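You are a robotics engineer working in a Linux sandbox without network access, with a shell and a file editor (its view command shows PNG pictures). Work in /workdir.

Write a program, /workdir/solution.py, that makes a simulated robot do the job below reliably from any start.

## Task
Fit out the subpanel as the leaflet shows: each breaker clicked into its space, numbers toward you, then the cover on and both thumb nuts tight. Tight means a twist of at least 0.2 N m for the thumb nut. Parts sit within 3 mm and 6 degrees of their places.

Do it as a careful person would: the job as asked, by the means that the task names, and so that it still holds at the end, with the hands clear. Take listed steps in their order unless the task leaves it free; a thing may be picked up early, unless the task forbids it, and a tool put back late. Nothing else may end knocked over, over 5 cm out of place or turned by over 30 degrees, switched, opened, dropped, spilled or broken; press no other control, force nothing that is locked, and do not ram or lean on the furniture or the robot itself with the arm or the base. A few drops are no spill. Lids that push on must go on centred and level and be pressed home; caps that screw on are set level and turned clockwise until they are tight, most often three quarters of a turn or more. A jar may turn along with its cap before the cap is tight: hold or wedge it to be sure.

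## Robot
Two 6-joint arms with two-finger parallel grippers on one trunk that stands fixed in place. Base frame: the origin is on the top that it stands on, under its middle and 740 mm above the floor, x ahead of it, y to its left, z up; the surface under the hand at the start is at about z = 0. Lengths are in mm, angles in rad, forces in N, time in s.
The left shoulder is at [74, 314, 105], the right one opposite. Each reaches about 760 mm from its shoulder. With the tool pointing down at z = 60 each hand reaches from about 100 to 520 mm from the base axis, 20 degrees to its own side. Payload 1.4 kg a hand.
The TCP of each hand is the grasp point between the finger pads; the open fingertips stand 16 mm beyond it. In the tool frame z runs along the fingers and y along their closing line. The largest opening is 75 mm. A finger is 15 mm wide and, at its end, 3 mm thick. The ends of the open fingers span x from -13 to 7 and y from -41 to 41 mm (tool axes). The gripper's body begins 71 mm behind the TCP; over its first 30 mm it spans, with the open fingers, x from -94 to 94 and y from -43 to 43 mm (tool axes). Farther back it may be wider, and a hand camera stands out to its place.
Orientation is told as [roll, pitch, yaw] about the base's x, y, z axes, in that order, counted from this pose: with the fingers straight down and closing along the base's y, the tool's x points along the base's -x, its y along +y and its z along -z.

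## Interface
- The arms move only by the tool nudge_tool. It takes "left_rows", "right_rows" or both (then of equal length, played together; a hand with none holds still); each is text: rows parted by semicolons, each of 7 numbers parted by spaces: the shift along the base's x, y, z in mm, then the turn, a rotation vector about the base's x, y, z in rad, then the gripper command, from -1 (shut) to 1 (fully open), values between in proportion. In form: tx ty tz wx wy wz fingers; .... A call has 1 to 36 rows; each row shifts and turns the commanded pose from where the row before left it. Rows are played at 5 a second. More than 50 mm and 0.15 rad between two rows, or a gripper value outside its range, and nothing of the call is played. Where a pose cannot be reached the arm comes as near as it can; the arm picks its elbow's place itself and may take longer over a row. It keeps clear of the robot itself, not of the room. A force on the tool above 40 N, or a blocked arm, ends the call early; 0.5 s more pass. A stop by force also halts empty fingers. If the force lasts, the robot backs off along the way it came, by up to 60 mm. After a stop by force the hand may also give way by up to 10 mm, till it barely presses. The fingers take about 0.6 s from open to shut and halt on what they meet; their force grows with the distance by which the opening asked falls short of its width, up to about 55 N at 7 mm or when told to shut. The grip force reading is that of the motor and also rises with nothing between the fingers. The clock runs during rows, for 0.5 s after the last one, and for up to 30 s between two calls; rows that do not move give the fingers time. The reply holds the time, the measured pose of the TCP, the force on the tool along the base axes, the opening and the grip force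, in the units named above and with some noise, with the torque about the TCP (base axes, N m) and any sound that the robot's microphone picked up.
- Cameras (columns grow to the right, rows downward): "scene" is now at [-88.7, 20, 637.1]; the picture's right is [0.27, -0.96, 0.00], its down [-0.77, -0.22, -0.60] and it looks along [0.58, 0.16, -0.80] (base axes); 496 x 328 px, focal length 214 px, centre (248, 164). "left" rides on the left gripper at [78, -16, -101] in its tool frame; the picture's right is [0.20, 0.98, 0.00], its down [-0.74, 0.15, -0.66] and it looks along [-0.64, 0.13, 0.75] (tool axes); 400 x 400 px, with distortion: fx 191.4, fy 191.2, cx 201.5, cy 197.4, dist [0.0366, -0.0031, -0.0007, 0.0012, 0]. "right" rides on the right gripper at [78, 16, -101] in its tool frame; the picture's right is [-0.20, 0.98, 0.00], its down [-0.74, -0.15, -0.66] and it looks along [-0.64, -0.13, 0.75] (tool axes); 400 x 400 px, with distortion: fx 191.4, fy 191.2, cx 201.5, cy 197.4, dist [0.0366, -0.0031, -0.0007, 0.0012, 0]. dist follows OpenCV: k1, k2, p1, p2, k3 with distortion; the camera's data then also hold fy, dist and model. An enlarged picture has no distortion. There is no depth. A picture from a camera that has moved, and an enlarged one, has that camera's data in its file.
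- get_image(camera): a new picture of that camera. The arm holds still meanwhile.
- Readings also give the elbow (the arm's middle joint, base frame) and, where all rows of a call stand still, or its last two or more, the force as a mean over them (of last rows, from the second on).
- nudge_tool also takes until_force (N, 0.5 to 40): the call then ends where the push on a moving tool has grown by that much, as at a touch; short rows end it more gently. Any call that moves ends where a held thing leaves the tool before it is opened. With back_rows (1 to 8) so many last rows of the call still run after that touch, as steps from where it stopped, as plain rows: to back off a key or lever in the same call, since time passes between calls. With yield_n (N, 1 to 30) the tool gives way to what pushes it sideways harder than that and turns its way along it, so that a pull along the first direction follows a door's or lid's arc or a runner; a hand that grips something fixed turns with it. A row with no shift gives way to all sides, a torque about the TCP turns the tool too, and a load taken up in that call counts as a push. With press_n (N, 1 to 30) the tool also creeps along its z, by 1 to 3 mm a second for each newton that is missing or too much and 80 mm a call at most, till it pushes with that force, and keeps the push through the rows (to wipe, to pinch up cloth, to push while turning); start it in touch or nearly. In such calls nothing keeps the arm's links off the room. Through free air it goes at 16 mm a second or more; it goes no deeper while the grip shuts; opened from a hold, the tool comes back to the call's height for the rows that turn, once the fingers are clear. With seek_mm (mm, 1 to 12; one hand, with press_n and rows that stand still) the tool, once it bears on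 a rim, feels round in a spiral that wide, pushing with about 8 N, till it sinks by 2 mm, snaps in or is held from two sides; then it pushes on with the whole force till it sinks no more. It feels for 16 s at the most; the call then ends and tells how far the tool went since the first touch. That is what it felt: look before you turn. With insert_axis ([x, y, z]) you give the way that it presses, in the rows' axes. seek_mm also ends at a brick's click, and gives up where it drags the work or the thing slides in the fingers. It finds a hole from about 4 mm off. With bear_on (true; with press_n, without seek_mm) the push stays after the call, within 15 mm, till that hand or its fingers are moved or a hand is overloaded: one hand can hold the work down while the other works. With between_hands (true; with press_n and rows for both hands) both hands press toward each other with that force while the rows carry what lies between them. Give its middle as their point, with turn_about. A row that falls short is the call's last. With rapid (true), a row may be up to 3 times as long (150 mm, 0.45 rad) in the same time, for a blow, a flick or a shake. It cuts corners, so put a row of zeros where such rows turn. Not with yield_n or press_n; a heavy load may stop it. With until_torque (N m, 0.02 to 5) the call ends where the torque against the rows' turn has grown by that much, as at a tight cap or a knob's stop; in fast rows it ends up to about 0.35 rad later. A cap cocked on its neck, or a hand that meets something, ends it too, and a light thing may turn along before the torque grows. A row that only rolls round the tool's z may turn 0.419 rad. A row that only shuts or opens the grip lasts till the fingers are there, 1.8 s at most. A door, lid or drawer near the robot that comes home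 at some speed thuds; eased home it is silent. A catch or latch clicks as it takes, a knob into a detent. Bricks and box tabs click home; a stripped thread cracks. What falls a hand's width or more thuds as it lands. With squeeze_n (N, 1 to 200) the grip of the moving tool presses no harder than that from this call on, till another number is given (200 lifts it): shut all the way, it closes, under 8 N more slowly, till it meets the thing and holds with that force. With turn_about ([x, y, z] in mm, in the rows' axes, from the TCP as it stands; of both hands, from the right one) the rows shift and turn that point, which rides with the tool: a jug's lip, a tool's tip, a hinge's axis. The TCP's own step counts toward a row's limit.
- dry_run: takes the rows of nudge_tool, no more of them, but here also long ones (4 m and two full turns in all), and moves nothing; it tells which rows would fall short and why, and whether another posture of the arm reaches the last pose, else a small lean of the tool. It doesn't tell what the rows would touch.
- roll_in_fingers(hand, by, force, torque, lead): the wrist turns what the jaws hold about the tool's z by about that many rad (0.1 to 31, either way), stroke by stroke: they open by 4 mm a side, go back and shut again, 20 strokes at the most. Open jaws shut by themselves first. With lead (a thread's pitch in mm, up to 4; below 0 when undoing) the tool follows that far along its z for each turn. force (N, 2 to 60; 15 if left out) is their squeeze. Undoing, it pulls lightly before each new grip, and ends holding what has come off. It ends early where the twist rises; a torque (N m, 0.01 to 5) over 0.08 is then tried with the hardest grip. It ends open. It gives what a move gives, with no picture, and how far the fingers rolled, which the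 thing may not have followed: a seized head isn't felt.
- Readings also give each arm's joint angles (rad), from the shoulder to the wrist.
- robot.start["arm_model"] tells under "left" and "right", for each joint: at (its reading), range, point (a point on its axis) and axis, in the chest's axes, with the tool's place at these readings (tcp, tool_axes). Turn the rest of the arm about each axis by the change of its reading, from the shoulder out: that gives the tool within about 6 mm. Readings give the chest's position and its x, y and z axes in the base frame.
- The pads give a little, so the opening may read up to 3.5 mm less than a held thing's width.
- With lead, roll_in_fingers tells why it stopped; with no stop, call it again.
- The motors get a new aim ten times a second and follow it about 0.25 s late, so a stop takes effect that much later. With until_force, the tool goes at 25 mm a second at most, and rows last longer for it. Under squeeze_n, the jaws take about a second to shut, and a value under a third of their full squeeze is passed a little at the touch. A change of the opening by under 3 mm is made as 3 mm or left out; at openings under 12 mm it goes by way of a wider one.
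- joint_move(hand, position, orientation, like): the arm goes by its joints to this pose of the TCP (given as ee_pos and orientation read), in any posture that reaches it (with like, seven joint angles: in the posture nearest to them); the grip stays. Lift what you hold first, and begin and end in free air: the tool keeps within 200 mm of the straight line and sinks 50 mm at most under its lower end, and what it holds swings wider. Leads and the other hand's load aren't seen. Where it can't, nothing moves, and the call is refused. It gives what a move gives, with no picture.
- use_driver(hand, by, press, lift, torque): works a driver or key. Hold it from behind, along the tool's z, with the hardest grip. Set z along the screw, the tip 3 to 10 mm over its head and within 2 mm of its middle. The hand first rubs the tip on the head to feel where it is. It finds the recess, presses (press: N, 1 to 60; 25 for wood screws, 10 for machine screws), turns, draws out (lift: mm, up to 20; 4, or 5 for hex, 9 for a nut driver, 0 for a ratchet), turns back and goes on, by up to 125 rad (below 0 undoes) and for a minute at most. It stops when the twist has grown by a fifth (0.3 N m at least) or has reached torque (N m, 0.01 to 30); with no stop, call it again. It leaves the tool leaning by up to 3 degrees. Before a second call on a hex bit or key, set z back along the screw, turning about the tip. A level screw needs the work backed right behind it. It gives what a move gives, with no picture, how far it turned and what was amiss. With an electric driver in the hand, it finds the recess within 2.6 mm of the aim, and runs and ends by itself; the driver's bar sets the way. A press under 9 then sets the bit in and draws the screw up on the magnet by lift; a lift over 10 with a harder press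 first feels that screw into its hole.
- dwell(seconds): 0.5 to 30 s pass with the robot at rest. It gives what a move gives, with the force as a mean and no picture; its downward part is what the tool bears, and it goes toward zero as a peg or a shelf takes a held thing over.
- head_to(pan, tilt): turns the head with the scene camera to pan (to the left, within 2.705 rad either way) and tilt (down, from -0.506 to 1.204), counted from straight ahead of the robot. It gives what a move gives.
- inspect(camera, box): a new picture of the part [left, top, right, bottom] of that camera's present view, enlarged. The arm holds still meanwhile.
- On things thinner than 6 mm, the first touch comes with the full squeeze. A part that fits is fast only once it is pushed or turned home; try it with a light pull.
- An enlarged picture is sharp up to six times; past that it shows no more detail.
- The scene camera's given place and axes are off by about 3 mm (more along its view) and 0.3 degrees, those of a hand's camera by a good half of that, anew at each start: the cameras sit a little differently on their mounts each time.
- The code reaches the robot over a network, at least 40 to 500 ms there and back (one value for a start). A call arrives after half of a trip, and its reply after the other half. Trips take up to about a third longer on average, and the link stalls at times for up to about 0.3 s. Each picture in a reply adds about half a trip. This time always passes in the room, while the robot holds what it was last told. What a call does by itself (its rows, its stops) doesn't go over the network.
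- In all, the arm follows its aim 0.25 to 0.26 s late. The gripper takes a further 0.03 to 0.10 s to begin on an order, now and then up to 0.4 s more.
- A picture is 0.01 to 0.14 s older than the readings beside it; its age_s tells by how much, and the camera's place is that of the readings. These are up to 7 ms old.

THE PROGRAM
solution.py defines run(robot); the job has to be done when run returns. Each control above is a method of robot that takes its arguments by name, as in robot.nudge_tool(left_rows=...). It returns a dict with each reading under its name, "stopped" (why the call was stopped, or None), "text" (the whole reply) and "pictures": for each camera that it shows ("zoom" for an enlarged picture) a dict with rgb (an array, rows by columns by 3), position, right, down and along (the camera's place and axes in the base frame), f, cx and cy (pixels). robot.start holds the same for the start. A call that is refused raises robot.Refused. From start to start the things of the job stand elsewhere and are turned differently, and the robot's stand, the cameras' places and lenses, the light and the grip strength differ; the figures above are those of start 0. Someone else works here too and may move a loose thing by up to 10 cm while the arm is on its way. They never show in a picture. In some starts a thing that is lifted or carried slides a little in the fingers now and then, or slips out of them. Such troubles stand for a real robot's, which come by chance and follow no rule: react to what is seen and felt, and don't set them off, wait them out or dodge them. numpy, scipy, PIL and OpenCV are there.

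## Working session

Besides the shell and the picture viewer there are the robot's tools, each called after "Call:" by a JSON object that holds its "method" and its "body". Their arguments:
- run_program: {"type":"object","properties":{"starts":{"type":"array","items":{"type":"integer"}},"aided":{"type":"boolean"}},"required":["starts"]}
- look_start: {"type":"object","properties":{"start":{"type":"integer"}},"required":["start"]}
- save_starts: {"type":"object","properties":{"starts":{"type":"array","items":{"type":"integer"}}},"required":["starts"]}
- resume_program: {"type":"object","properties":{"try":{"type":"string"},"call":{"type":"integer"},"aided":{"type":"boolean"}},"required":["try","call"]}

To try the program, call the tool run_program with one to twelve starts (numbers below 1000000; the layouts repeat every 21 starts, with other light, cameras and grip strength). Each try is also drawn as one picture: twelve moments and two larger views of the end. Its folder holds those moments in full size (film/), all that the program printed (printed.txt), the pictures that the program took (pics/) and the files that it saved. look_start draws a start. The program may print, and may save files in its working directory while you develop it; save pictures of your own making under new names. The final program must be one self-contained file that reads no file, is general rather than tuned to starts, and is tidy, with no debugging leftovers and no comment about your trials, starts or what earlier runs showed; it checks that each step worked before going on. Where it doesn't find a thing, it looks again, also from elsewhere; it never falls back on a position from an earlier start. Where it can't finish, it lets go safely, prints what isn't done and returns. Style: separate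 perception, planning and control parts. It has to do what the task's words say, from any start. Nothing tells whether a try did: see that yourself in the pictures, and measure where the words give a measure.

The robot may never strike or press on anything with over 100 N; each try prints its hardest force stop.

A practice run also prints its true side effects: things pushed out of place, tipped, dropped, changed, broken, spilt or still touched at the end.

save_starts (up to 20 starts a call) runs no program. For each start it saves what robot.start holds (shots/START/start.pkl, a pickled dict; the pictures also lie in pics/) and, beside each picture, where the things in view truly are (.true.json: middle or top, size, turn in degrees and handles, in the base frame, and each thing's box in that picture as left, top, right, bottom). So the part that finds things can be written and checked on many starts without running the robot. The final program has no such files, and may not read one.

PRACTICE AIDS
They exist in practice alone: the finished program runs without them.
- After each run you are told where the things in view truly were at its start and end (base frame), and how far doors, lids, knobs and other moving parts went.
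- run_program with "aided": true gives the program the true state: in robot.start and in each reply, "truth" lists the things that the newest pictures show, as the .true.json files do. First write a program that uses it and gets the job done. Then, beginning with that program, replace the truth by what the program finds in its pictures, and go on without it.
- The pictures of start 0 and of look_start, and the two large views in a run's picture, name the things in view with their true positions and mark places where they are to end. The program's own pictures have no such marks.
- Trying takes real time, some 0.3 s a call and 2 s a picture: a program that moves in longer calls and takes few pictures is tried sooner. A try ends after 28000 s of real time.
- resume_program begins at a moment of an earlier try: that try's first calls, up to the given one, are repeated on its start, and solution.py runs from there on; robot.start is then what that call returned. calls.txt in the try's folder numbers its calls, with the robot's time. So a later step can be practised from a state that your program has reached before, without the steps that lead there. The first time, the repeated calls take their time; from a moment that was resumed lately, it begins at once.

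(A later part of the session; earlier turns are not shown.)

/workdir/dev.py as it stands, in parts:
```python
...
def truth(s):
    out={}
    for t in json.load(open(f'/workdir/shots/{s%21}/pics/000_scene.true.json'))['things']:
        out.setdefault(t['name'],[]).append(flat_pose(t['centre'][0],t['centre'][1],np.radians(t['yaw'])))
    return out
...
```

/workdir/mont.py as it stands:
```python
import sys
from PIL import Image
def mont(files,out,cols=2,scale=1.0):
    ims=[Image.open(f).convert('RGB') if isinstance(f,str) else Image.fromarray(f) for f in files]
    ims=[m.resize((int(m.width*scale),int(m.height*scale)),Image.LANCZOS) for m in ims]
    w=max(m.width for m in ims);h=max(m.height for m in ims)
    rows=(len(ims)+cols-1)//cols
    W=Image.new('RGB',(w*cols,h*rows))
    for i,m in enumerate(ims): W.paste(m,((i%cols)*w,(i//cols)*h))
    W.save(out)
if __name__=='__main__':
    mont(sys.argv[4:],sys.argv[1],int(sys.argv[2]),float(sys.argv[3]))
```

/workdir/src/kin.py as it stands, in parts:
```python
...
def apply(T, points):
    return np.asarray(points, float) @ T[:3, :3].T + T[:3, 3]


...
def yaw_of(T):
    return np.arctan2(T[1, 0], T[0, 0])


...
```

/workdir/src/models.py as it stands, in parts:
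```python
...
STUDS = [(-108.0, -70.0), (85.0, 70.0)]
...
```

```bash
cd /workdir && cat src/fit.py src/cam.py
```

```text
from copy import copy
from scipy.spatial import ConvexHull


class Solid:
    """A convex piece of one colour. Colour None: it only hides things. Traced False: its edges aren't used."""

    def __init__(self, vertices, colour, traced=True):
        self.vertices = np.array(vertices, float)
        self.colour = None if colour is None else np.array(colour, float)
        hull = ConvexHull(self.vertices)
        _, first, face = np.unique(hull.equations.round(4) + 0.0, axis=0, return_index=True, return_inverse=True)
        self.planes = hull.equations[first]
        self.edges = sorted({tuple(sorted(np.delete(corners, k)))
                             for i, corners in enumerate(hull.simplices) for k in range(3)
                             if traced and colour is not None and face[i] != face[hull.neighbors[i, k]]})
        self.middle = self.vertices.mean(0)
        self.radius = np.linalg.norm(self.vertices - self.middle, axis=1).max()

    def moved(self, T):
        solid = copy(self)
        solid.vertices, solid.middle, solid.planes = apply(T, self.vertices), apply(T, self.middle), self.planes @ inv(T)
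        return solid

    def hit(self, origin, rays):
        """Distance along each unit ray to the surface (inf: missed) and the face that it meets."""
        slope = rays @ self.planes[:, :3].T
        height = self.planes[:, :3] @ origin + self.planes[:, 3]
        t = -height / np.where(np.abs(slope) < 1e-9, 1e-9, slope)
        entering = np.where(slope <= -1e-9, t, -np.inf)
        near, far = entering.max(1), np.where(slope > -1e-9, t, np.inf).min(1)
        return np.where((near < far) & (near > 0), near, np.inf), entering.argmax(1)


def box(x, y, z, colour, traced=True):
    return Solid([(a, b, c) for a in x for b in y for c in z], colour, traced)


def cylinder(x, y, radius, z, colour, sides=16, traced=True):
    angles = np.arange(sides) * 2 * np.pi / sides
    radius *= 2 / (1 + np.cos(np.pi / sides))
    return Solid([(x + radius * np.cos(a), y + radius * np.sin(a), c) for a in angles for c in z], colour, traced)


def cast(origin, rays, scene):
    """Distance and shaded colour (nan: unknown) that each unit ray meets in a list of (solids, pose)."""
    depth, colour = np.full(len(rays), np.inf), np.full((len(rays), 3), np.nan)
    for solids, T in scene:
        start, local = apply(inv(T), origin), rays @ T[:3, :3]
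        for solid in solids:
            offset = solid.middle - start
            near = np.flatnonzero(offset @ offset - (local @ offset) ** 2 < solid.radius ** 2)
            if not len(near):
                continue
            t, face = solid.hit(start, local[near])
            nearer = t < depth[near]
            near = near[nearer]
            depth[near] = t[nearer]
            if solid.colour is None:
                colour[near] = np.nan
            else:
                upward = solid.planes[face[nearer], :3] @ T[2, :3]
                colour[near] = (0.68 + 0.32 * np.maximum(upward, 0))[:, None] * solid.colour
    return depth, colour


def unit(v):
    return v / np.maximum(np.linalg.norm(v, axis=-1, keepdims=True), 1e-9)


class Outline:
    """The edges of a thing that a view should show, with the step in colour across each of them."""

    def __init__(self, view, solids, T, others, spacing=5.0, border=3):
        self.view, origin = view, view.T[:3, 3]
        ends = np.array([s.vertices[list(e)] for s in solids for e in s.edges])
        depth = np.maximum(np.linalg.norm(apply(T, ends.mean(1)) - origin, axis=1), 60)
        length = np.linalg.norm(ends[:, 1] - ends[:, 0], axis=1) * view.f[0] / depth
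        count = np.round(length / spacing).astype(int).clip(1, 120) * (length > 0.8)
        edge = np.repeat(np.arange(len(ends)), count)
        share = np.concatenate([(np.arange(n) + 0.5) / n for n in count if n] or [[]])
        points = ends[edge, 0] + share[:, None] * (ends[edge, 1] - ends[edge, 0])
        self.points, self.tangents = points, unit(ends[edge, 1] - ends[edge, 0])
        self.edge, self.share = edge, share
        uv, normal, depth = self.project(T)
        keep = (depth > 20) & (uv > border).all(1) & (uv < view.size - 1 - border).all(1)
        self.contrast = np.zeros((len(points), 3))
        self.select(keep)
        if not keep.any():
            return
        uv, normal = uv[keep], normal[keep]
        towards = apply(T, self.points) - origin
        sides = [unit(view.rays(uv + k * normal)) for k in (-0.9, 0.9, -4, 4)]
        depth, colour = cast(origin, np.concatenate([unit(towards)] + sides), [(solids, T)] + others)
        depth, colour = depth.reshape(5, -1), colour.reshape(5, -1, 3)
        self.contrast = colour[2] - colour[1]
        self.select((depth[0] > np.linalg.norm(towards, axis=1) - 0.5) & np.isfinite(colour[1:]).all((0, 2))
                    & (np.linalg.norm(np.nan_to_num(self.contrast), axis=1) > 30))

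    def select(self, keep):
        for name in ("points", "tangents", "contrast", "edge", "share"):
            setattr(self, name, getattr(self, name)[keep])

    def __len__(self):
        return len(self.points)

    def project(self, T):
        """Pixels, normals in the picture and depths of the edge points."""
        local = inv(self.view.T) @ T
        points = apply(local, self.points)
        uv = self.view.pixels(points)
        along = unit(self.view.pixels(points + 0.5 * self.tangents @ local[:3, :3].T) - uv)
        return uv, along[:, ::-1] * [-1, 1], points[:, 2]

    def scores(self, poses, T, blur, most=160):
        """How well the picture, blurred by so many pixels, agrees with each of many poses near T."""
        pick = np.linspace(0, len(self) - 1, min(most, len(self))).astype(int)
        normal = self.project(T)[1][pick]
        local = inv(self.view.T) @ poses
        uv = self.view.pixels(self.points[pick] @ local[:, :3, :3].transpose(0, 2, 1) + local[:, None, :3, 3])
        step = sample(self.view.blurred(blur), uv + blur * normal) - sample(self.view.blurred(blur), uv - blur * normal)
        contrast = self.contrast[pick]
        size = np.linalg.norm(contrast, axis=1)
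        agreed = (step * unit(contrast)).sum(-1)
        alien = np.linalg.norm(step - agreed[..., None] * unit(contrast), axis=-1)
        return (np.tanh((agreed - 0.7 * alien) / (0.25 * size + 8)) * np.sqrt(size)).sum(1) / np.sqrt(size).sum()

    def match(self, T, reach):
        """For each edge point: the normal, the pixel of the best step within reach, and that step's weight."""
        uv, normal, _ = self.project(T)
        stride = max(0.5, reach / 10)
        offsets = np.arange(-np.ceil(reach / stride) - 1, np.ceil(reach / stride) + 1.1) * stride
        image, half = self.view.blurred(0.7 if reach < 9 else 1.3), max(1.0, stride)
        line = uv[:, None] + offsets[:, None] * normal[:, None]
        step = sample(image, line + half * normal[:, None]) - sample(image, line - half * normal[:, None])
        direction = unit(self.contrast)[:, None]
        agreed = (step * direction).sum(-1)
        alien = np.linalg.norm(step - agreed[..., None] * direction, axis=-1)
        strength = np.tanh((agreed - 0.5 * alien) / (0.2 * np.linalg.norm(self.contrast, axis=1)[:, None] + 5))
        peak = (agreed[:, 1:-1] >= agreed[:, :-2]) & (agreed[:, 1:-1] > agreed[:, 2:])
        merit = np.where(peak, strength[:, 1:-1], -1) * np.exp(-0.5 * (offsets[1:-1] / reach) ** 2)
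        rows, best = np.arange(len(uv)), merit.argmax(1) + 1
        before, at, after = (agreed[rows, best + k] for k in (-1, 0, 1))
        shift = offsets[best] + stride * np.clip(0.5 * (after - before) / np.maximum(2 * at - before - after, 1e-6), -1, 1)
        weight = np.where(peak[rows, best - 1], np.clip(strength[rows, best] * 1.6 - 0.25, 0, 1), 0)
        weight *= (uv > 1).all(1) & (uv < self.view.size - 2).all(1)
        return normal, uv + shift[:, None] * normal, weight

    def support(self, T, tolerance=1.2):
        """The share of the edge points that the picture confirms."""
        if not len(self):
            return 0.0
        normal, found, weight = self.match(T, 2 * tolerance)
        miss = ((found - self.project(T)[0]) * normal).sum(1)
        size = np.sqrt(np.linalg.norm(self.contrast, axis=1))
        return float((weight * np.exp(-0.5 * (miss / tolerance) ** 2) * size).sum() / size.sum())


def sample(image, uv):
    uv = uv.astype(np.float32)
    return cv2.remap(image, uv[..., 0], uv[..., 1], cv2.INTER_LINEAR, borderMode=cv2.BORDER_REPLICATE)


def nudged(T, twist):
    """The pose shifted (mm) and turned (rad) in its own frame."""
    return T @ pose(rot(twist[3:]), twist[:3])


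def twist_between(A, B):
    D = inv(A) @ B
    return np.r_[D[:3, 3], rotvec(D[:3, :3])]


def skew(v):
    return np.cross(np.eye(3), v)


def carried(cov, T):
    """The covariance of a frame's twist, told in another frame that lies at T in it."""
    R = T[:3, :3].T
    A = np.block([[R, -R @ skew(T[:3, 3])], [np.zeros((3, 3)), R]])
    return A @ cov @ A.T


def spread(shift, turn):
    """A twist's covariance from its deviations in mm and degrees."""
    return np.diag(np.r_[np.ones(3) * shift, np.radians(np.ones(3) * turn)] ** 2)


def refine(outlines, T, prior, cov, reaches):
    """Pull the pose onto the edges in the pictures, held by a prior. Gives the pose and its covariance."""
    stiffness, steps = np.linalg.inv(cov), np.diag([0.1] * 3 + [0.001] * 3)
    H = stiffness
    for reach in reaches:
        rows = []
        for outline in outlines:
            normal, found, weight = outline.match(T, reach)
            uv = outline.project(T)[0]
            J = np.stack([((outline.view.project(apply(nudged(T, d), outline.points)) - uv) * normal).sum(1) / d.sum()
                          for d in steps], 1)
            alike = np.bincount(outline.edge)[outline.edge]
            rows.append(np.c_[J, ((found - uv) * normal).sum(1), weight / np.sqrt(1 + alike / 2)])
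        rows = np.concatenate(rows)
        J, miss, weight = rows[:, :6], rows[:, 6], rows[:, 7]
        twist, away = np.zeros(6), twist_between(prior, T)
        for width in (0.8, 0.5, 0.3, 0.25):
            scale = max(0.55, width * reach)
            w = weight / (1 + ((miss - J @ twist) / scale) ** 2) ** 2 / max(0.7, reach / 4) ** 2
            H = stiffness + J.T @ (J * w[:, None])
            twist = np.linalg.solve(H, J.T @ (w * miss) - stiffness @ away)
        T = nudged(T, twist)
    return T, np.linalg.inv(H)


class Fit:
    """A thing's pose as found in pictures: its covariance, and how many of its edges were confirmed."""

    def __init__(self, T, cov, support, count):
        self.T, self.cov, self.support, self.count = T, cov, support, count


def settle(views, solids, T, prior, cov, others, reach=6.0):
    """The fit that is reached from the pose T. others(T) lists what else is there."""
    for reaches in ((reach, reach * 0.7, reach * 0.5), (3.0, 2.0, 2.0)):
        outlines = [o for o in (Outline(view, solids, T, others(T)) for view in views) if len(o) > 5]
        if not outlines:
            return Fit(prior, cov, 0.0, 0)
        T, found_cov = refine(outlines, T, prior, cov, reaches)
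    count = sum(len(o) for o in outlines)
    return Fit(T, found_cov, sum(o.support(T) * len(o) for o in outlines) / count, count)


def locate(views, solids, prior, cov, others, tries=4):
    """Search the first view for the thing round a prior pose, and fit the best finds to all views."""
    outline = Outline(views[0], solids, prior, others(prior), border=-15)
    if len(outline) < 8:
        return Fit(prior, cov, 0.0, 0)
    random = np.random.default_rng(0)
    twists = random.standard_normal((2500, 6)) @ np.linalg.cholesky(cov).T * 1.2
    twists[0] = 0
    marks = outline.points[np.linspace(0, len(outline) - 1, 12).astype(int)]

    def posed(twists):
        poses = np.tile(np.eye(4), (len(twists), 1, 1))
        poses[:, :3, :3], poses[:, :3, 3] = rot(twists[:, 3:]), twists[:, :3]
        poses = prior @ poses
        return poses, views[0].project(marks @ poses[:, :3, :3].transpose(0, 2, 1) + poses[:, None, :3, 3])

    poses, uv = posed(twists)
    doubt = np.median(np.linalg.norm(uv - uv[0], axis=2))
    blur = 1.5 if doubt < 6 else 2.5 if doubt < 14 else 4.0
    score = outline.scores(poses, prior, blur)
    parents = twists[np.argsort(-score)[:40]]
    twists = np.concatenate([parents, np.repeat(parents, 40, 0) + 0.25 * twists[:1600]])
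    poses, uv = posed(twists)
    stiffness = np.linalg.inv(cov)
    score = outline.scores(poses, prior, max(1.5, blur * 0.7)) - 0.002 * ((twists @ stiffness) * twists).sum(1)
    fits = []
    while len(fits) < tries and score.max() > -1:
        best = score.argmax()
        score[np.linalg.norm(uv - uv[best], axis=2).mean(1) < 2 * blur] = -9
        fits.append(settle(views, solids, poses[best], prior, cov, others, 2 * blur + 1))

    def merit(fit):
        away = twist_between(prior, fit.T)
        return fit.support - 0.003 * away @ stiffness @ away
    return max(fits, key=merit)
import cv2


class View:
    """A picture with the camera that took it."""

    def __init__(self, picture):
        self.rgb = picture["rgb"]
        axes = np.array([picture["right"], picture["down"], picture["along"]], float).T
        self.T = pose(Rotation.from_matrix(axes).as_matrix(), picture["position"])
        self.f = np.array([picture["f"], picture.get("fy", picture["f"])], float)
        self.centre = np.array([picture["cx"], picture["cy"]], float) - 0.5
        self.dist = np.array(picture.get("dist", np.zeros(5)), float)
        self.size = np.array(self.rgb.shape[1::-1])
        self.blurs = {}

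    def blurred(self, sigma):
        if sigma not in self.blurs:
            self.blurs[sigma] = cv2.GaussianBlur(self.rgb.astype(np.float32), (0, 0), sigma)
        return self.blurs[sigma]

    def pixels(self, local):
        """Pixels of points given in the camera's own frame."""
        n = local[..., :2] / np.maximum(local[..., 2:], 1e-3)
        if self.dist.any():
            k1, k2, p1, p2, _ = self.dist
            x, y = n[..., 0], n[..., 1]
            r2 = np.minimum(x * x + y * y, 4.0)
            gain = 1 + k1 * r2 + k2 * r2 * r2
            n = np.stack([x * gain + 2 * p1 * x * y + p2 * (r2 + 2 * x * x),
                          y * gain + 2 * p2 * x * y + p1 * (r2 + 2 * y * y)], -1)
        return n * self.f + self.centre

    def project(self, points):
        return self.pixels(apply(inv(self.T), points))

    def rays(self, pixels):
        n = (np.asarray(pixels, float).reshape(-1, 2) - self.centre) / self.f
        if self.dist.any():
            n = cv2.undistortPoints(n[:, None], np.eye(3), self.dist)[:, 0]
        return np.c_[n, np.ones(len(n))] @ self.T[:3, :3].T

    def ground(self, pixels, z):
        """Where the pixels' rays meet the level plane at height z."""
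        rays = self.rays(pixels)
        return self.T[:3, 3] + rays * ((z - self.T[2, 3]) / rays[:, 2:])
```

```bash
cd /workdir && cat src/kin.py src/find.py dev.py
```

```text
import numpy as np
from scipy.spatial.transform import Rotation

UP = np.array([0.0, 0.0, 1.0])
TOOL_DOWN = np.diag([-1.0, 1.0, -1.0])


def rot(vector):
    return Rotation.from_rotvec(vector).as_matrix()


def rotvec(matrix):
    return Rotation.from_matrix(matrix).as_rotvec()


def pose(rotation=None, position=(0.0, 0.0, 0.0)):
    T = np.eye(4)
    if rotation is not None:
        T[:3, :3] = rotation
    T[:3, 3] = position
    return T


def inv(T):
    return pose(T[:3, :3].T, -T[:3, :3].T @ T[:3, 3])


def apply(T, points):
    return np.asarray(points, float) @ T[:3, :3].T + T[:3, 3]


def flat_pose(x, y, yaw, z=0.0):
    return pose(rot(UP * yaw), (x, y, z))


def yaw_of(T):
    return np.arctan2(T[1, 0], T[0, 0])


def wrap(angle):
    return (angle + np.pi) % (2 * np.pi) - np.pi


class Kinematics:
    """Forward and inverse kinematics of one arm, as its motors read it."""

    JOINTS = [0, 1, 3, 4, 5, 6]

    def __init__(self, model, chest):
        at = np.array(model["at"])[self.JOINTS]
        self.limits = np.array(model["range"])[self.JOINTS]
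        self.points = np.array(model["point"])[self.JOINTS] + chest
        self.axes = np.array(model["axis"])[self.JOINTS]
        self.axes /= np.linalg.norm(self.axes, axis=1)[:, None]
        tool = Rotation.from_matrix(np.array(model["tool_axes"]).T).as_matrix()
        self.tool = pose(tool, np.array(model["tcp"]) + chest)
        self.points, self.axes, self.tool = self.chain(-at)
        self.base = self.points[0] * [1, 1, 0]
        self.signs = np.sign([self.axes[0, 2], self.axes[4, 0]])
        wrist = np.array([self.points[5, 0], self.points[4, 1], self.points[4, 2]])
        self.wrist = apply(inv(self.tool), wrist)
        self.shoulder = (self.points[1] - self.base)[[0, 2]]
        self.upper = self.points[2, 2] - self.points[1, 2]
        fore = self.points[3] - self.points[2]
        self.fore, self.fore_bend = np.hypot(fore[0], fore[2]), np.arctan2(fore[0], fore[2])
        self.neck = wrist[2] - self.points[3, 2]

    def links(self, q):
        """How far each link has been carried from its place at zero angles, for one or many sets of angles."""
        q = np.asarray(q, float)
        R = rot((self.axes * q[..., None]).reshape(-1, 3)).reshape(*q.shape, 3, 3)
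        T = np.zeros((*q.shape, 4, 4))
        T[..., :3, :3], T[..., 3, 3] = R, 1
        T[..., :3, 3] = self.points - (R @ self.points[..., None])[..., 0]
        for j in range(1, 6):
            T[..., j, :, :] = T[..., j - 1, :, :] @ T[..., j, :, :]
        return T

    def chain(self, q):
        """Points and axes of the joints, and the tool's pose, at the angles q."""
        T = self.links(q)
        points = (T[:, :3, :3] @ self.points[..., None])[..., 0] + T[:, :3, 3]
        return points, (T[:, :3, :3] @ self.axes[..., None])[..., 0], T[5] @ self.tool

    def forward(self, q):
        return self.links(q)[..., 5, :, :] @ self.tool

    def jacobian(self, q, point=None):
        """Shift of a point of the tool (mm, the TCP if none is given) and turn of the tool per joint angle."""
        points, axes, T = self.chain(q)
        return np.c_[np.cross(axes, (T[:3, 3] if point is None else point) - points), axes].T

    def inverse(self, T):
        """Elbow-up joint angles for a tool pose and their margin to the limits (below 0: out of reach)."""
        w = apply(T, self.wrist) - self.base
        azimuth = np.arctan2(w[1], w[0])
        R = rot(-UP * azimuth) @ T[:3, :3]
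        z = R[:, 2]
        pitch = np.arctan2(z[0], z[2]) % (2 * np.pi)
        reach = np.array([np.hypot(w[0], w[1]), w[2]]) - self.neck * np.array([np.sin(pitch), np.cos(pitch)])
        reach -= self.shoulder
        span = np.linalg.norm(reach)
        cosine = (span ** 2 - self.upper ** 2 - self.fore ** 2) / (2 * self.upper * self.fore)
        bend = np.arccos(np.clip(cosine, -1, 1))
        q2 = np.arctan2(*reach) - np.arctan2(self.fore * np.sin(bend), self.upper + self.fore * np.cos(bend))
        q3 = bend - self.fore_bend
        q5 = np.arccos(np.clip(self.signs[1] * z[1], -1, 1))
        rest = rot([-self.signs[1] * q5, 0, 0]) @ rot([0, -pitch, 0]) @ R @ self.tool[:3, :3].T
        q = np.array([self.signs[0] * azimuth, q2, q3, pitch - q2 - q3, q5, np.arctan2(rest[0, 2], rest[0, 0])])
        return q, min(self.margin(q), (self.upper + self.fore - span) / 30)

    def margin(self, q):
        return min((q - self.limits[:, 0]).min(), (self.limits[:, 1] - q).min())
PALETTE = {"wood": (0.433, 0.328, 0.018, 75), "floor": (0.415, 0.345, 0.015, 110), "black": (0.35, 0.328, 0.035, 24),
           "steel": (0.338, 0.332, 0.018, 130), "paper": (0.355, 0.337, 0.016, 160), "red": (0.61, 0.21, 0.07, 65),
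           "green": (0.25, 0.46, 0.055, 60), "blue": (0.21, 0.295, 0.06, 70), "yellow": (0.475, 0.372, 0.035, 110),
           "brass": (0.42, 0.362, 0.02, 175), "copper": (0.52, 0.28, 0.04, 75)}
CLUES = {"leaflet": (("steel", "paper"), 130, 60), "panel": (("steel", "black", "copper"), 45, 50),
         "cover": (("steel", "paper"), 3, 45), "nut": (("yellow", "brass"), 13, 7), "white": (("steel", "paper"), 56, 10),
         **{colour: ((colour,), 56, 10) for colour in ("red", "green", "blue")}, "yellow": (("yellow", "brass"), 56, 10)}
LARGE = ("leaflet", "panel", "cover")
CELL = 4.0
GRID = np.stack(np.meshgrid(np.arange(-200, 1050, CELL), np.arange(-950, 950, CELL), indexing="ij"), -1)
WITHIN_REACH = np.hypot(np.maximum(GRID[..., 0] - 60, -4 * (GRID[..., 0] - 60)), np.abs(GRID[..., 1]) - 300) < 880


def shades(rgb):
    """For each pixel, the chance that it is of each colour of the palette (red and green share, spread, brightness)."""
    rgb = np.asarray(rgb, np.float32) + 8
    total = rgb.sum(-1)
    red, green, light = rgb[..., 0] / total, rgb[..., 1] / total, np.log(total / 3)
    chances = {name: np.exp(-0.5 * (((red - r) ** 2 + 3 * (green - g) ** 2) / width ** 2
                                    + ((light - np.log(level + 8)) / 0.45) ** 2)) / width + 1e-12
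               for name, (r, g, width, level) in PALETTE.items()}
    whole = sum(chances.values())
    return {name: (chance / whole).astype(np.float32) for name, chance in chances.items()}


def silhouettes(view, scene):
    """A mask of the pixels that the solids of a scene cover."""
    mask = np.zeros(view.rgb.shape[:2], np.uint8)
    for solids, T in scene:
        for solid in solids:
            local = apply(inv(view.T) @ T, solid.vertices)
            if local[:, 2].max() > 5:
                corners = view.pixels(np.maximum(local, [-np.inf, -np.inf, 5])).clip(-5000, 5000)
                cv2.fillConvexPoly(mask, cv2.convexHull(corners.round().astype(np.int32)), 1)
    return cv2.dilate(mask, np.ones((3, 3), np.uint8)).astype(np.float32)


def from_above(view, image, z):
    """A picture's values on the level plane at height z, as a map over the grid."""
    local = apply(inv(view.T), np.dstack([GRID, np.full(GRID.shape[:2], z)]))
    uv = np.where(local[..., 2:] > 0.35 * np.linalg.norm(local, axis=2, keepdims=True), view.pixels(local), -99)
    return cv2.remap(image, *uv.astype(np.float32).transpose(2, 0, 1), cv2.INTER_LINEAR)


def candidates(views, kind, scene):
    """Places (x, y) where the colours suggest a thing of this kind, the likeliest first, each with its best view."""
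    names, z, size = CLUES[kind]
    maps = []
    for view in views:
        free = 1 - silhouettes(view, scene + view.robot) * (1.0 if kind in LARGE else 0.6)
        clue = cv2.GaussianBlur(from_above(view, sum(view.shades[n] for n in names) * free, z), (0, 0), size / CELL)
        if kind not in LARGE:
            beside = ("wood", "floor") if kind == "nut" else ("black",)
            near = cv2.GaussianBlur(from_above(view, sum(view.shades[n] for n in beside), z - 12), (0, 0), 22 / CELL)
            clue *= np.minimum(near / (0.6 if kind == "nut" else 0.2), 1)
        maps.append(clue)
    evidence = np.max(maps, 0) * WITHIN_REACH
    peaks = np.argwhere((evidence == cv2.dilate(evidence, np.ones((9, 9), np.uint8))) & (evidence > 0.05))
    for i, j in sorted(peaks, key=lambda p: -evidence[tuple(p)]):
        point = np.r_[GRID[i, j], z]
        seeing = [v for v, m in zip(views, maps) if m[i, j] > 0.6 * evidence[i, j]]
        view = min(seeing, key=lambda v: np.abs(v.project(point) / v.size - 0.5).max())
        offset = point - view.T[:3, 3]
        if cast(view.T[:3, 3], unit(offset)[None], scene + view.robot)[0][0] > np.linalg.norm(offset) + 10:
            yield point[:2], view


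def likeness(view, kind, T, others):
    """How well the colours within a thing's outline agree with its own, from 0 to 1."""
    corners = view.project(apply(T, np.concatenate([solid.vertices for solid in SOLIDS[kind]])))
    low, high = np.maximum(corners.min(0), 0), np.minimum(corners.max(0), view.size - 1)
    uv = np.stack(np.meshgrid(*np.linspace(low, high, 40).T), -1).reshape(-1, 2)
    rays = unit(view.rays(uv))
    depth, colour = cast(view.T[:3, 3], rays, [(SOLIDS[kind], T)])
    shown = (depth < cast(view.T[:3, 3], rays, others)[0]) & np.isfinite(colour[:, 0]) & (low < high).all()
    if shown.sum() < 20:
        return 0.0
    seen, due = shades(sample(view.blurred(0.7), uv[None, shown])[0]), shades(colour[shown] * 0.8)
    groups = [("black",), ("steel", "paper"), ("red", "copper"), ("green",), ("blue",), ("yellow", "brass")]
    agreed = []
    for group in groups:
        there = sum(due[name] for name in group) > 0.5
        if there.mean() > 0.12:
            allowed = group + ("black",) * (kind in LARGE)
            agreed.append(sum(seen[name] for name in allowed)[there].mean())
    return float(min(agreed, default=0.0))


def resting(shift, turn):
    """The covariance of a thing that stands on the table, known to so many mm and degrees."""
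    return spread([shift, shift, 0.8], [0.3, 0.3, turn])


def examine(view, kind, xy, others, tries=3):
    """The best fit, at any turn, of a thing that stands near a place."""
    random, size = np.random.default_rng(0), CLUES[kind][2]
    turns = [0.0] if kind == "nut" else np.radians(np.arange(0, 360, 30))
    finds = []
    for turn in turns:
        T = flat_pose(*xy, turn)
        outline = Outline(view, SOLIDS[kind], T, others, border=-10)
        if len(outline) > 7:
            steps = random.uniform(-1, 1, (3000 if kind in LARGE else 400, 3)) * [1.8 * size, 1.8 * size, 0.3]
            poses = np.tile(np.eye(4), (len(steps), 1, 1))
            poses[:, :3, :3], poses[:, :2, 3] = rot((turn + steps[:, 2:]) * UP), xy + steps[:, :2]
            score = outline.scores(poses, T, 2.5 if kind in LARGE else 1.5, most=90)
            finds.append((score.max(), poses[score.argmax()]))
    starts = [T for _, T in sorted(finds, key=lambda find: -find[0])[:tries]]
    fits = [settle([view], SOLIDS[kind], T, T, resting(size, 15), lambda _: others, 5.0) for T in starts]
    if fits and kind not in ("nut", "leaflet"):
        T = max(fits, key=lambda fit: fit.support).T @ flat_pose(0, 0, np.pi)
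        fits.append(settle([view], SOLIDS[kind], T, T, resting(size, 15), lambda _: others, 4.0))
    return max(fits, key=lambda fit: fit.support, default=None)


def find(views, kind, scene, most=8, log=None):
    """The pose of a thing of this kind that the scene doesn't hold yet, or None."""
    best, merit = None, 0.0
    for count, (xy, view) in enumerate(candidates(views, kind, scene)):
        others = scene + view.robot + [(TABLE, np.eye(4))]
        fit = examine(view, kind, xy, others)
        if fit is not None and fit.count > (60 if kind in LARGE else 9):
            alike = likeness(view, kind, fit.T, others)
            if log is not None: log.append((xy, fit.T[:2, 3], round(fit.support, 2), fit.count, round(alike, 2)))
            if fit.support > 0.5 and alike > 0.3 and fit.support + alike / 2 > merit:
                best, merit = fit.T, fit.support + alike / 2
        if merit > 0.95 or count + 1 == most:
            break
    return None if best is None else flat_pose(*best[:2, 3], yaw_of(best))


def table_outline(views, anchors):
    """The convex area of the table: what has its colour and adjoins the points that are known to lie on it."""
    cells = ((np.array(anchors) - GRID[0, 0]) / CELL).astype(np.int32)[:, ::-1]
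    known = cv2.fillConvexPoly(np.zeros(GRID.shape[:2], np.uint8), cv2.convexHull(cells), 1) > 0
    alike = np.zeros(known.shape, np.uint8)
    for view in views:
        rgb = from_above(view, view.blurred(1.3), 0) + 1
        hue = (rgb[..., 1] - rgb[..., 2]) / np.maximum(rgb[..., 0] - rgb[..., 2], 1)
        wooden = from_above(view, view.shades["wood"] + view.shades["floor"], 0) > 0.8
        if (wooden & known).sum() > 500:
            alike |= wooden & (hue < np.median(hue[wooden & known]) + 0.05)
    alike = cv2.morphologyEx(alike, cv2.MORPH_OPEN, np.ones((13, 13), np.uint8))
    labels = cv2.connectedComponents(alike)[1]
    near = cv2.distanceTransform((~known).astype(np.uint8), cv2.DIST_L2, 3) * CELL < 220
    return ConvexHull(GRID[known | near & np.isin(labels, labels[known & (labels > 0)])]).equations
import json, glob, pickle, os, sys
from PIL import Image
def load_src(*names):
    for n in names: exec(compile(open(f'/workdir/src/{n}.py').read(),f'src/{n}.py','exec'),globals())
load_src('kin','cam')

from mont import mont
def lv(path):
    d=json.load(open(path.replace('.png','.json'))); d['rgb']=np.array(Image.open(path).convert('RGB')); return View(d)
def truth(s):
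    out={}
    for t in json.load(open(f'/workdir/shots/{s%21}/pics/000_scene.true.json'))['things']:
        out.setdefault(t['name'],[]).append(flat_pose(t['centre'][0],t['centre'][1],np.radians(t['yaw'])))
    return out
def ortho(v,T,z,xr,yr,k=3,grid=20):
    xs=np.arange(xr[0],xr[1],1/k); ys=np.arange(yr[1],yr[0],-1/k)
    X,Y=np.meshgrid(xs,ys); P=apply(T,np.stack([X,Y,np.full_like(X,z)],-1))
    uv=v.project(P).astype(np.float32)
    im=cv2.remap(v.rgb,uv[...,0],uv[...,1],cv2.INTER_CUBIC)
    if grid:
        for x in range(int(np.ceil(xr[0]/grid))*grid,xr[1],grid):
            c=int((x-xr[0])*k); cv2.line(im,(c,0),(c,8),(0,255,0)); cv2.putText(im,str(x),(c-8,18),0,0.33,(0,255,0))
        for y in range(int(np.ceil(yr[0]/grid))*grid,yr[1],grid):
            c=int((yr[1]-y)*k); cv2.line(im,(0,c),(8,c),(0,255,0)); cv2.putText(im,str(y),(10,c+3),0,0.33,(0,255,0))
    return im
load_src('fit','models','dbg','find','eyes','arm','plan','job')
def draw(v,o,T,k=2,im=None):
    im=cv2.resize(v.rgb,None,fx=k,fy=k,interpolation=cv2.INTER_CUBIC) if im is None else im
    if len(o)==0: return im
    uv=o.project(T)[0]; n,f,w=o.match(T,2.5); miss=np.abs(((f-uv)*n).sum(1))
    for p,a,m in zip(uv,w,miss):
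        cv2.circle(im,tuple(np.round(((p+.5)*k-.5)*4).astype(int)),4,(0,255,0) if a>.3 and m<1 else (255,255,0) if a>.3 else (255,0,255),-1,cv2.LINE_AA,2)
    return im
CAM_IN_TOOL={'left':pose(rot(np.radians([-34.4,-27.96,74.7])),(78.0,-16.3,-100.5)),'right':pose(rot(np.radians([-29.53,-36.22,96.83])),(77.6,15.9,-101.4))}
```

```bash
cd /workdir && cat runs/013_start0/printed.txt | cut -c1-170 | head -230; tail -5 runs/013_start0/calls.txt | cut -c1-200; ls runs/013_start0
```

```text
=== finding the parts  t=0
found leaflet [ 546. -159.] -123
found panel [408. 125.] -140
found cover [765. 300.] -136
found green [137. -17.] -156
found red [564. 315.] -172
found red [240.   1.] -139
found blue [564. 505.] -155
found blue [ 115. -202.] -153
found yellow [661. 541.] -105
found white [463. 414.] -151
found nut [272. -70.] 13
found nut [ 164. -103.] 6
panel 0.78 516 [ -4.9 -14.8  -2.2  -3.5  -0.7  -2.5]
panel 0.81 603 [ 3.4  0.3  1.3  0.  -0.7 -0.4]
=== the green breaker in space 1  t=18
move green A0.2 None
look green 0.78 405 True [-3.1  1.9  3.1  0.8 -0.1 -0.3]
   turned 0.56
move green A0.2 None
grasp green [ 0.7 -2.2 -0.3 -0.7 -0.2 -0.1] [-0.6 -0.3  5.6]
lifted 43.7 [-0.5  0.3 -5. ] lag [ -2.5 -26.9 -21.3  10.7  -5.8  -5.6]
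in hand 0.84 426 [ 2.6 -0.7 -0.4 -0.2  0.  -0.3]
panel 0.89 346 [ 2.6  1.6 -0.3  0.  -0.3 -0.2]
in hand 0.74 184 [-0.1 -0.  -0.2  0.1 -0.2 -0.1]
panel 0.73 472 [-0.4 -0.4 -0.3 -0.1 -0.1  0.1]
in hand 0.66 243 [-0.3 -0.2  0.1 -0.2  0.4  0.4]
panel 0.73 455 [-0.6 -0.4  0.3 -0.  -0.   0. ]
in hand 0.63 228 [-0.3 -0.1  0.1 -0.1  0.3  0.1]
  aligned [ 0.5 -0.2  0.5 -0.2  0.1  0.2]
  down [ 1.2  0.1  4.   0.3 -0.2 -0.2] [ 7.2 -2.6  4.8]
  press 12 [ 1.4 -0.5  2.5  0.  -0.3 -0.2] [ 0.6 -0.3 10. ] 
   REPLY {'heard': 'snap'}
  press 20 [ 0.6 -0.7  0.7 -0.2 -0.2 -0.2] [-2.2 -0.2 18.6] 
  press 27 [ 1.5 -2.6 -2.3 -0.8 -0.5 -0.1] [-1.9  0.1 23.9] 
  press 33 [ 2.1 -3.5 -6.3 -1.2 -0.8 -0.2] [-0.9  0.3 29.9] 
=== the red breaker in space 3  t=56
move red A0.2 None
look red 0.68 399 True [ 4.1  0.2  1.2  0.7 -0.1 -0.8]
   turned 0.53
move red A0.2 None
grasp red [-0.2  0.7 -0.9  0.2  0.2 -0.2] [ 0.4 -0.6  3.3]
lifted 43.4 [ 0.1  0.6 -3.8] lag [  6.4 -23.7 -21.2  11.8  10.5   8.9]
in hand 0.74 364 [ 1.7 -0.9  0.4 -0.  -0.  -0.3]
panel 0.78 383 [ 1.6  0.6 -0.1  0.1 -0.1 -0.2]
in hand 0.71 122 [-0.2 -0.  -0.1 -0.   0.2 -0.2]
panel 0.73 609 [-0.4  0.5  0.1 -0.1  0.1 -0.1]
in hand 0.63 201 [ 0.2  0.2  0.1  0.2 -0.   0.3]
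panel 0.75 559 [-0.4 -0.4  0.1 -0.   0.  -0. ]
in hand 0.59 184 [-0.  -0.2  0.  -0.1  0.1  0.1]
  aligned [-0.   0.4  0.2  0.3  0.2  0.1]
  down [-0.9  0.7  0.   0.   0.3  0.2] [ 6.3 -2.1  2.9]
  press 12 [-0.9 -0.4 -1.3 -0.3  0.3  0.2] [-0.4  0.8  8.6] 
   REPLY {'heard': 'snap'}
  press 20 [-1.1 -0.6 -2.5 -0.4  0.3  0.1] [ 1.2  0.1 18.4] 
   REPLY {'heard': 'pop'}
  press 27 [ 0.2 -2.7 -5.9 -1.  -0.   0.1] [-2.2  1.3 24.6] 
   REPLY {'heard': 'snap'}
  press 33 [ 0.7 -4.  -9.4 -1.5 -0.3  0.1] [-3.3  0.6 28.7] 
=== the blue breaker in space 4  t=96
move blue A0.8 [  80. -110.]
look blue 0.82 224 True [ 2.3  2.   7.7  1.1 -0.3 -0.1]
   turned 0.65
move blue A0.8 [  80. -110.]
grasp blue [ 0.   0.3 -3.   0.1  0.3 -0. ] [ 1.3 -4.3  1.5]
lifted 43.4 [-4.7  9.4 -5.2] lag [  2.7  19.7 -12.    4.5   8.5  -3.1]
in hand 0.6 354 [0.4 0.6 1.4 0.9 0.5 0.4]
in hand 0.68 371 [-0.2  0.1  0.2  0.1 -0.2  0.1]
move blue A0.0 None
look blue 0.86 448 True [-2.7  3.8  7.5  1.  -0.9 -0.8]
   turned 0.67
move blue A0.0 None
grasp blue [ 0.3 -2.8 -0.4 -0.9 -0.1 -0.1] [-1.1 -4.3  2.2]
lifted 43.4 [ 0.7 -6.7  0.6] lag [  7.9 -24.8  21.1 -20.2  14.2   9.5]
in hand 0.82 330 [ 1.7  0.6  0.5 -0.2 -0.4 -0. ]
panel 0.79 506 [-3.   0.5  0.6  0.3  0.  -0.2]
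in hand 0.72 118 [ 0.1 -0.   0.  -0.  -0.1 -0.1]
panel 0.78 772 [ 0.2  1.5  0.4  0.3  0.2 -0.3]
in hand 0.74 154 [ 0.   0.  -0.1  0.  -0.1  0.1]
panel 0.78 747 [-0.3  0.3 -0.3  0.1  0.3 -0.3]
in hand 0.8 139 [ 0.1  0.1  0.   0.1 -0.1 -0.1]
  aligned [ 0.4  0.9  0.3  0.2 -0.6 -0.1]
panel 0.79 784 [-0.3  0.6  0.4  0.2  0.3 -0.2]
in hand 0.77 137 [ 0.1  0.1  0.1  0.  -0.1 -0.1]
  aligned [ 0.4 -0.2 -1.2  0.  -0.7 -0.2]
  down [ 0.5  0.4  0.7  0.1 -0.1  0. ] [ 4.1 -2.3  0.9]
  press 12 [ 2.4 -1.1 -1.3 -0.3 -0.5 -0. ] [ 1.8 -0.3 11.4] 
   REPLY {'heard': 'snap'}
  press 20 [ 3.7 -1.9 -2.9 -0.6 -0.8 -0.1] [ 0.1  0.6 18.7] 
  press 27 [ 5.4 -4.7 -6.7 -1.4 -1.2 -0.2] [ 0.   0.2 24.1] 
  press 33 [ 6.  -5.4 -9.2 -1.8 -1.3 -0.2] [ 0.8  1.2 31.3] 
=== the white breaker in space 5  t=173
move white A0.1 None
look white 0.89 333 True [-1.9 -1.8 -3.  -0.4  0.1 -2.6]
   turned 0.69
move white A0.1 None
grasp white [ 3.3  0.4 -0.4  0.4 -0.7  0. ] [1.7 1.7 0.8]
lifted 43.4 [-8.5 -1.9 -4.3] lag [  1.3  21.2 -14.8   7.1  -6.8   7.2]
in hand 0.84 315 [-0.6 -0.5  1.3  0.4  0.1  0. ]
panel 0.78 430 [ 0.6 -0.3 -0.2  0.1 -0.3 -0. ]
in hand 0.81 108 [ 0.   0.  -0.1  0.1 -0.   0. ]
panel 0.69 705 [ 1.   0.9  0.1  0.  -0.2 -0.2]
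in hand 0.66 186 [-0.1 -0.  -0.1 -0.   0.   0. ]
panel 0.73 683 [ 0.8 -0.3 -0.2 -0.1 -0.3 -0.1]
in hand 0.69 164 [-0.  -0.   0.  -0.   0.1  0. ]
  aligned [ 0.1  1.4  0.1  0.5 -0.1 -0. ]
panel 0.72 681 [ 0.5  0.3 -0.1 -0.  -0.3  0.1]
in hand 0.68 161 [-0.   0.  -0.1  0.  -0.  -0.1]
  aligned [-0.6 -0.4 -0.2 -0.2 -0.1 -0.1]
  down [-0.6 -0.1  0.1 -0.1  0.1 -0.2] [ 5.5 -1.9  2.2]
  press 12 [-1.4 -0.5 -0.8 -0.2  0.3 -0.2] [-0.1  0.3  9.1] 
  press 20 [-1.7 -1.  -1.7 -0.4  0.3 -0.1] [ 1.1 -0.2 18.9] 
   REPLY {'heard': 'snap'}
  press 27 [-0.5 -3.4 -4.7 -0.9  0.1 -0.2] [-1.3  0.7 25.8] 
  press 33 [-0.5 -3.9 -8.7 -1.4 -0.1 -0.2] [-1.5  0.6 29.4] 
=== the red breaker in space 6  t=226
move red A0.4 None
look red 0.83 401 True [-1.9  1.4 -2.3 -0.3  0.2 -0.1]
   turned 0.61
move red A0.4 None
grasp red [ 3.3  0.3 -1.1 -0.2 -0.6  0.1] [1.5 0.2 6.4]
lifted 43.4 [-11.1  -0.4  -4.9] lag [  2.7  27.8 -27.4  17.2   5.1  -7.4]
in hand 0.73 359 [-0.2 -0.4  0.2  0.  -0.3 -0.2]
panel 0.74 347 [-2.5 -0.6  1.6  0.1  0.1  0.2]
in hand 0.72 127 [-0.2 -0.  -0.3 -0.1  0.2  0.2]
panel 0.71 655 [ 0.2  1.1  0.9  0.  -0.1  0. ]
in hand 0.61 193 [-0.4 -0.1 -0.   0.   0.1  0.3]
panel 0.72 592 [-0.   0.4  0.8  0.  -0.  -0. ]
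in hand 0.64 176 [-0.2 -0.2 -0.1 -0.2  0.1  0.3]
  aligned [ 0.   0.5 -0.8 -0.6 -0.   0.3]
  down [-0.8  2.7 14.9  1.9  0.5  0. ] [ 0.9 -2.3  7.7]
panel 0.69 631 [ 0.  -0.   0.2 -0.1 -0.2  0.2]
in hand 0.65 178 [ 0.2  0.1  0.   0.1 -0.1 -0. ]
panel 0.7 608 [-0.1  0.5  1.   0.2  0.   0.1]
in hand 0.6 176 [-0.  -0.   0.1  0.   0.1  0.1]
  aligned [ 0.   0.4 -1.4 -0.1 -0.   0.2]
  down [-0.2 -0.3 -0.2  0.3  0.1  0.3] [ 4.1 -4.6  2.5]
  press 12 [ 0.1 -1.2 -1.3 -0.1  0.   0.3] [ 0.3 -1.  10.2] 
   REPLY {'heard': 'snap'}
  press 20 [ 0.3 -2.  -3.  -0.3 -0.   0.3] [ 2.  -1.  18.9] 
  press 27 [ 1.2 -5.1 -7.2 -1.2 -0.3  0.3] [ 1.   0.5 25.9] 
  press 33 [ 1.4 -5.7 -9.  -1.5 -0.4  0.2] [ 0.9 -0.3 31.8] 
=== the yellow breaker in space 7  t=283
move yellow B1.0 [416. 450.]
look yellow 0.77 217 True [-5.6  3.6 -3.1  0.1  0.4 -0.9]
   turned 0.66
move yellow B1.0 [416. 450.]
grasp yellow [ 0.2  0.4 -1.8 -0.1  0.2  0. ] [1.  1.  2.5]
lifted 24.1 [-1.1 -0.4  0.1] lag [  3.1  23.8 -34.9  31.8  -2.5   7.2]
in hand 0.87 132 [-0.3  0.7  0.2 -0.3 -0.4  0. ]
in hand 0.93 142 [-0.1 -0.1 -0.1 -0.2  0.2 -0. ]
move yellow A0.1 None
look yellow 0.86 407 True [-1.4 -0.9 -3.5 -0.8  0.   0.1]
   turned 0.68
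move yellow A0.1 None
grasp yellow [ 2.3  0.7 -0.1 -0.  -0.2 -0. ] [-1.3  0.7  2.8]
lifted 43.4 [-4.6 -1.3 -3.1] lag [  3.4  16.4 -26.5  13.1   6.5  -7.4]
in hand 0.79 330 [-1.2 -0.4  0.7  0.   0.3 -0. ]
panel 0.71 459 [ 0.3 -0.2 -0.2  0.2 -0.3  0.1]
in hand 0.78 113 [ 1.7 -0.3 -2.3 -0.3 -0.6 -0.4]
panel 0.72 853 [ 0.4  0.3 -0.2  0.1 -0.2 -0.2]
in hand 0.68 199 [-0.1  0.4 -1.1  0.4 -0.7  0.3]
panel 0.72 837 [-0.2 -0.4 -0.  -0.1 -0.  -0.1]
in hand 0.67 173 [ 0.  -0.  -0.2  0.  -0.2  0. ]
  aligned [ 0.5  0.9  0.7  0.5 -0.2  0. ]
panel 0.73 829 [ 0.1  0.1  0.   0.1 -0.1 -0.2]
in hand 0.67 173 [-0.1 -0.  -0.1 -0.   0.   0. ]
  aligned [-1.   0.9 -0.2  0.3  0.   0.1]
  down [-0.5  0.2  0.1  0.1  0.   0. ] [-0.9  0.4  3.9]
  press 12 [-0.7 -0.3 -0.6 -0.1  0.1  0.1] [-0.2 -0.9 10.3] 
  press 20 [-1.1 -0.9 -1.4 -0.2  0.2  0.1] [ 0.8 -0.5 18.8] 
   REPLY {'heard': 'snap'}
  press 27 [-0.4 -2.9 -4.5 -0.6  0.   0.1] [-0.6  0.9 25.4] 
  press 33 [-0.2 -3.7 -7.9 -1.2 -0.   0. ] [ 2.6 -1.3 31.1] 
=== the blue breaker in space 8  t=378
move blue A0.5 [416. 450.]
look blue 0.84 390 True [-4.4 -0.1 -2.9 -0.6  0.6 -1.5]
   turned 0.66
move blue A0.5 [416. 450.]
grasp blue [ 0.5  0.5 -1.8 -0.1 -0.2  0.1] [-0.7 -0.3  2.9]
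lifted 43.4 [-3.3 -1.5 -1.2] lag [  2.5  32.4 -16.3  18.6   3.3  -6.3]
in hand 0.72 373 [-0.3 -0.3  1.2  0.  -1.1 -0.2]
in hand 0.73 373 [-0.2  0.1  0.1  0.1  0.4 -0.2]
move blue A0.1 None
look blue 0.83 409 True [ 0.  -0.9 -3.1 -0.6  0.2 -0.8]
   turned 0.67
move blue A0.1 None
grasp blue [ 0.3 -0.  -0.4 -0.2  0.2 -0.1] [-0.6  0.3  1.6]
lifted 43.4 [-5.3 -1.2 -4.3] lag [  3.   20.7 -30.3  18.6   6.8   5.6]
in hand 0.72 352 [ 0.  -0.8  0.1 -0.2  0.2  0.2]
panel 0.72 446 [-0.1 -0.1 -0.4  0.2 -0.3  0.1]
in hand 0.71 115 [-0.   0.2  0.   0.3  0.1 -0.1]
panel 0.72 869 [ 0.5  0.6  0.1  0.1 -0.1 -0.1]
in hand 0.16 206 [ 0.9  1.  -0.9  0.9  0.2  0.3]
in hand 0.61 200 [  0.1   0.6 -10.5   0.4   0.9  -0.3]
panel 0.74 888 [ 0.8 -0.2 -0.2  0.  -0.3 -0.1]
in hand 0.64 194 [-0.5 -0.4 -0.7 -0.2  0.   0. ]
  aligned [-1.4  0.6 -0.7 -0.2  0.3 -0.1]
panel 0.75 900 [ 1.3 -0.4 -0.1  0.1 -0.3 -0.2]
in hand 0.63 193 [-0.1 -0.2 -0.3 -0.1 -0.2  0.1]
  aligned [-0.6  0.  -0.9 -0.3 -0.1 -0.2]
  down [-0.4  1.3  0.7  0.4  0.1  0.1] [ 4.3 -3.6  3.1]
  press 12 [-1.3  0.7 -0.7  0.2  0.3  0.1] [ 2.1 -1.3 10.7] 
   REPLY {'heard': 'snap'}
  press 20 [-1.8  0.1 -2.1  0.1  0.5  0. ] [ 0.2  0.4 18.7] 
  press 27 [-0.9 -1.8 -4.4 -0.4  0.4 -0. ] [ 0.6  0.2 25. ] 
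  press 33 [-0.9 -2.7 -8.1 -1.   0.3 -0.1] [ 2.4 -0.1 31.8] 
Done.
292 461.2 s nudge_tool
293 462.7 s nudge_tool
294 463.9 s nudge_tool
295 465.3 s nudge_tool
296 467.6 s nudge_tool
calls.txt
film
film.png
pics
printed.txt
solution.py
```

```bash
cd /workdir && head -12 runs/013_start0/calls.txt | cut -c1-150; python3 - <<'E'
import pickle,numpy as np
s=pickle.load(open('shots/0/start.pkl','rb'))
print(s.keys()); print(s['arm_model']['left']['range'])
from dev import *
for L in range(21):
    try: t=truth(L)
    except Exception as e: continue
    P=t['subpanel'][0] if 'subpanel' in t else [v for k,v in t.items() if 'panel' in k and 'cover' not in k][0][0]
    b=np.array([60,300 if P[1,3]>0 else -300,0])
    print(L,P[:2,3].round(),round(np.degrees(yaw_of(P))),[round(np.linalg.norm((apply(P,[x,y,0])-b)[:2])) for x,y in STUDS+[(0,0)]])
print(t.keys())
E
```

```text
1 1.2 s head_to
2 1.3 s get_image
3 1.5 s inspect
4 1.7 s inspect
5 1.9 s inspect
6 2.1 s inspect
7 3.9 s head_to
8 4.0 s get_image
9 4.2 s inspect
10 4.3 s inspect
11 4.5 s inspect
12 4.7 s inspect
dict_keys(['stopped', 'text', 'time_s', 'left_ee_pos', 'left_orientation', 'left_contact_force', 'left_torque', 'left_finger_gap', 'left_grasp_force', 'left_joint angles', 'left_elbow', 'right_ee_pos', 'right_orientation', 'right_contact_force', 'right_torque', 'right_finger_gap', 'right_grasp_force', 'right_joint angles', 'right_elbow', 'chest position', 'chest axes', 'head pan, tilt', 'pictures', 'arm_model'])
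[[-2.58309, 3.01942], [-1.53589, 2.05949], [0.0, 0.0], [0.03491, 3.05433], [-1.53589, 1.53589], [0.03491, 3.10669], [-2.05949, 2.05949]]
0 [411. 128.] -140 [392, 434, 391]
1 [355. 185.] -143 [339, 349, 317]
2 [396. 241.] -125 [348, 384, 341]
3 [387. 176.] -134 [352, 395, 350]
4 [415. 193.] -126 [362, 422, 371]
5 [412. 151.] -146 [404, 409, 382]
6 [438. 165.] -137 [409, 438, 401]
7 [397. 208.] -134 [363, 385, 349]
8 [403. 216.] -128 [357, 397, 353]
9 [404. 246.] -134 [376, 373, 348]
10 [319. 245.] -140 [304, 289, 265]
11 [360. 270.] -140 [350, 312, 301]
12 [364. 277.] -143 [362, 307, 305]
13 [394. 137.] -142 [378, 412, 372]
14 [ 345. -168.] -97 [337, 346, 314]
15 [359. 339.] -142 [377, 284, 302]
17 [ 379. -281.] -45 [199, 429, 320]
18 [392. 181.] -131 [350, 401, 353]
19 [396. 217.] -136 [368, 376, 346]
dict_keys(['kitchen subpanel', 'panel cover', 'green double breaker', 'red breaker', 'blue breaker', 'white breaker', 'yellow breaker', 'thumb nut', 'subpanel leaflet'])
```

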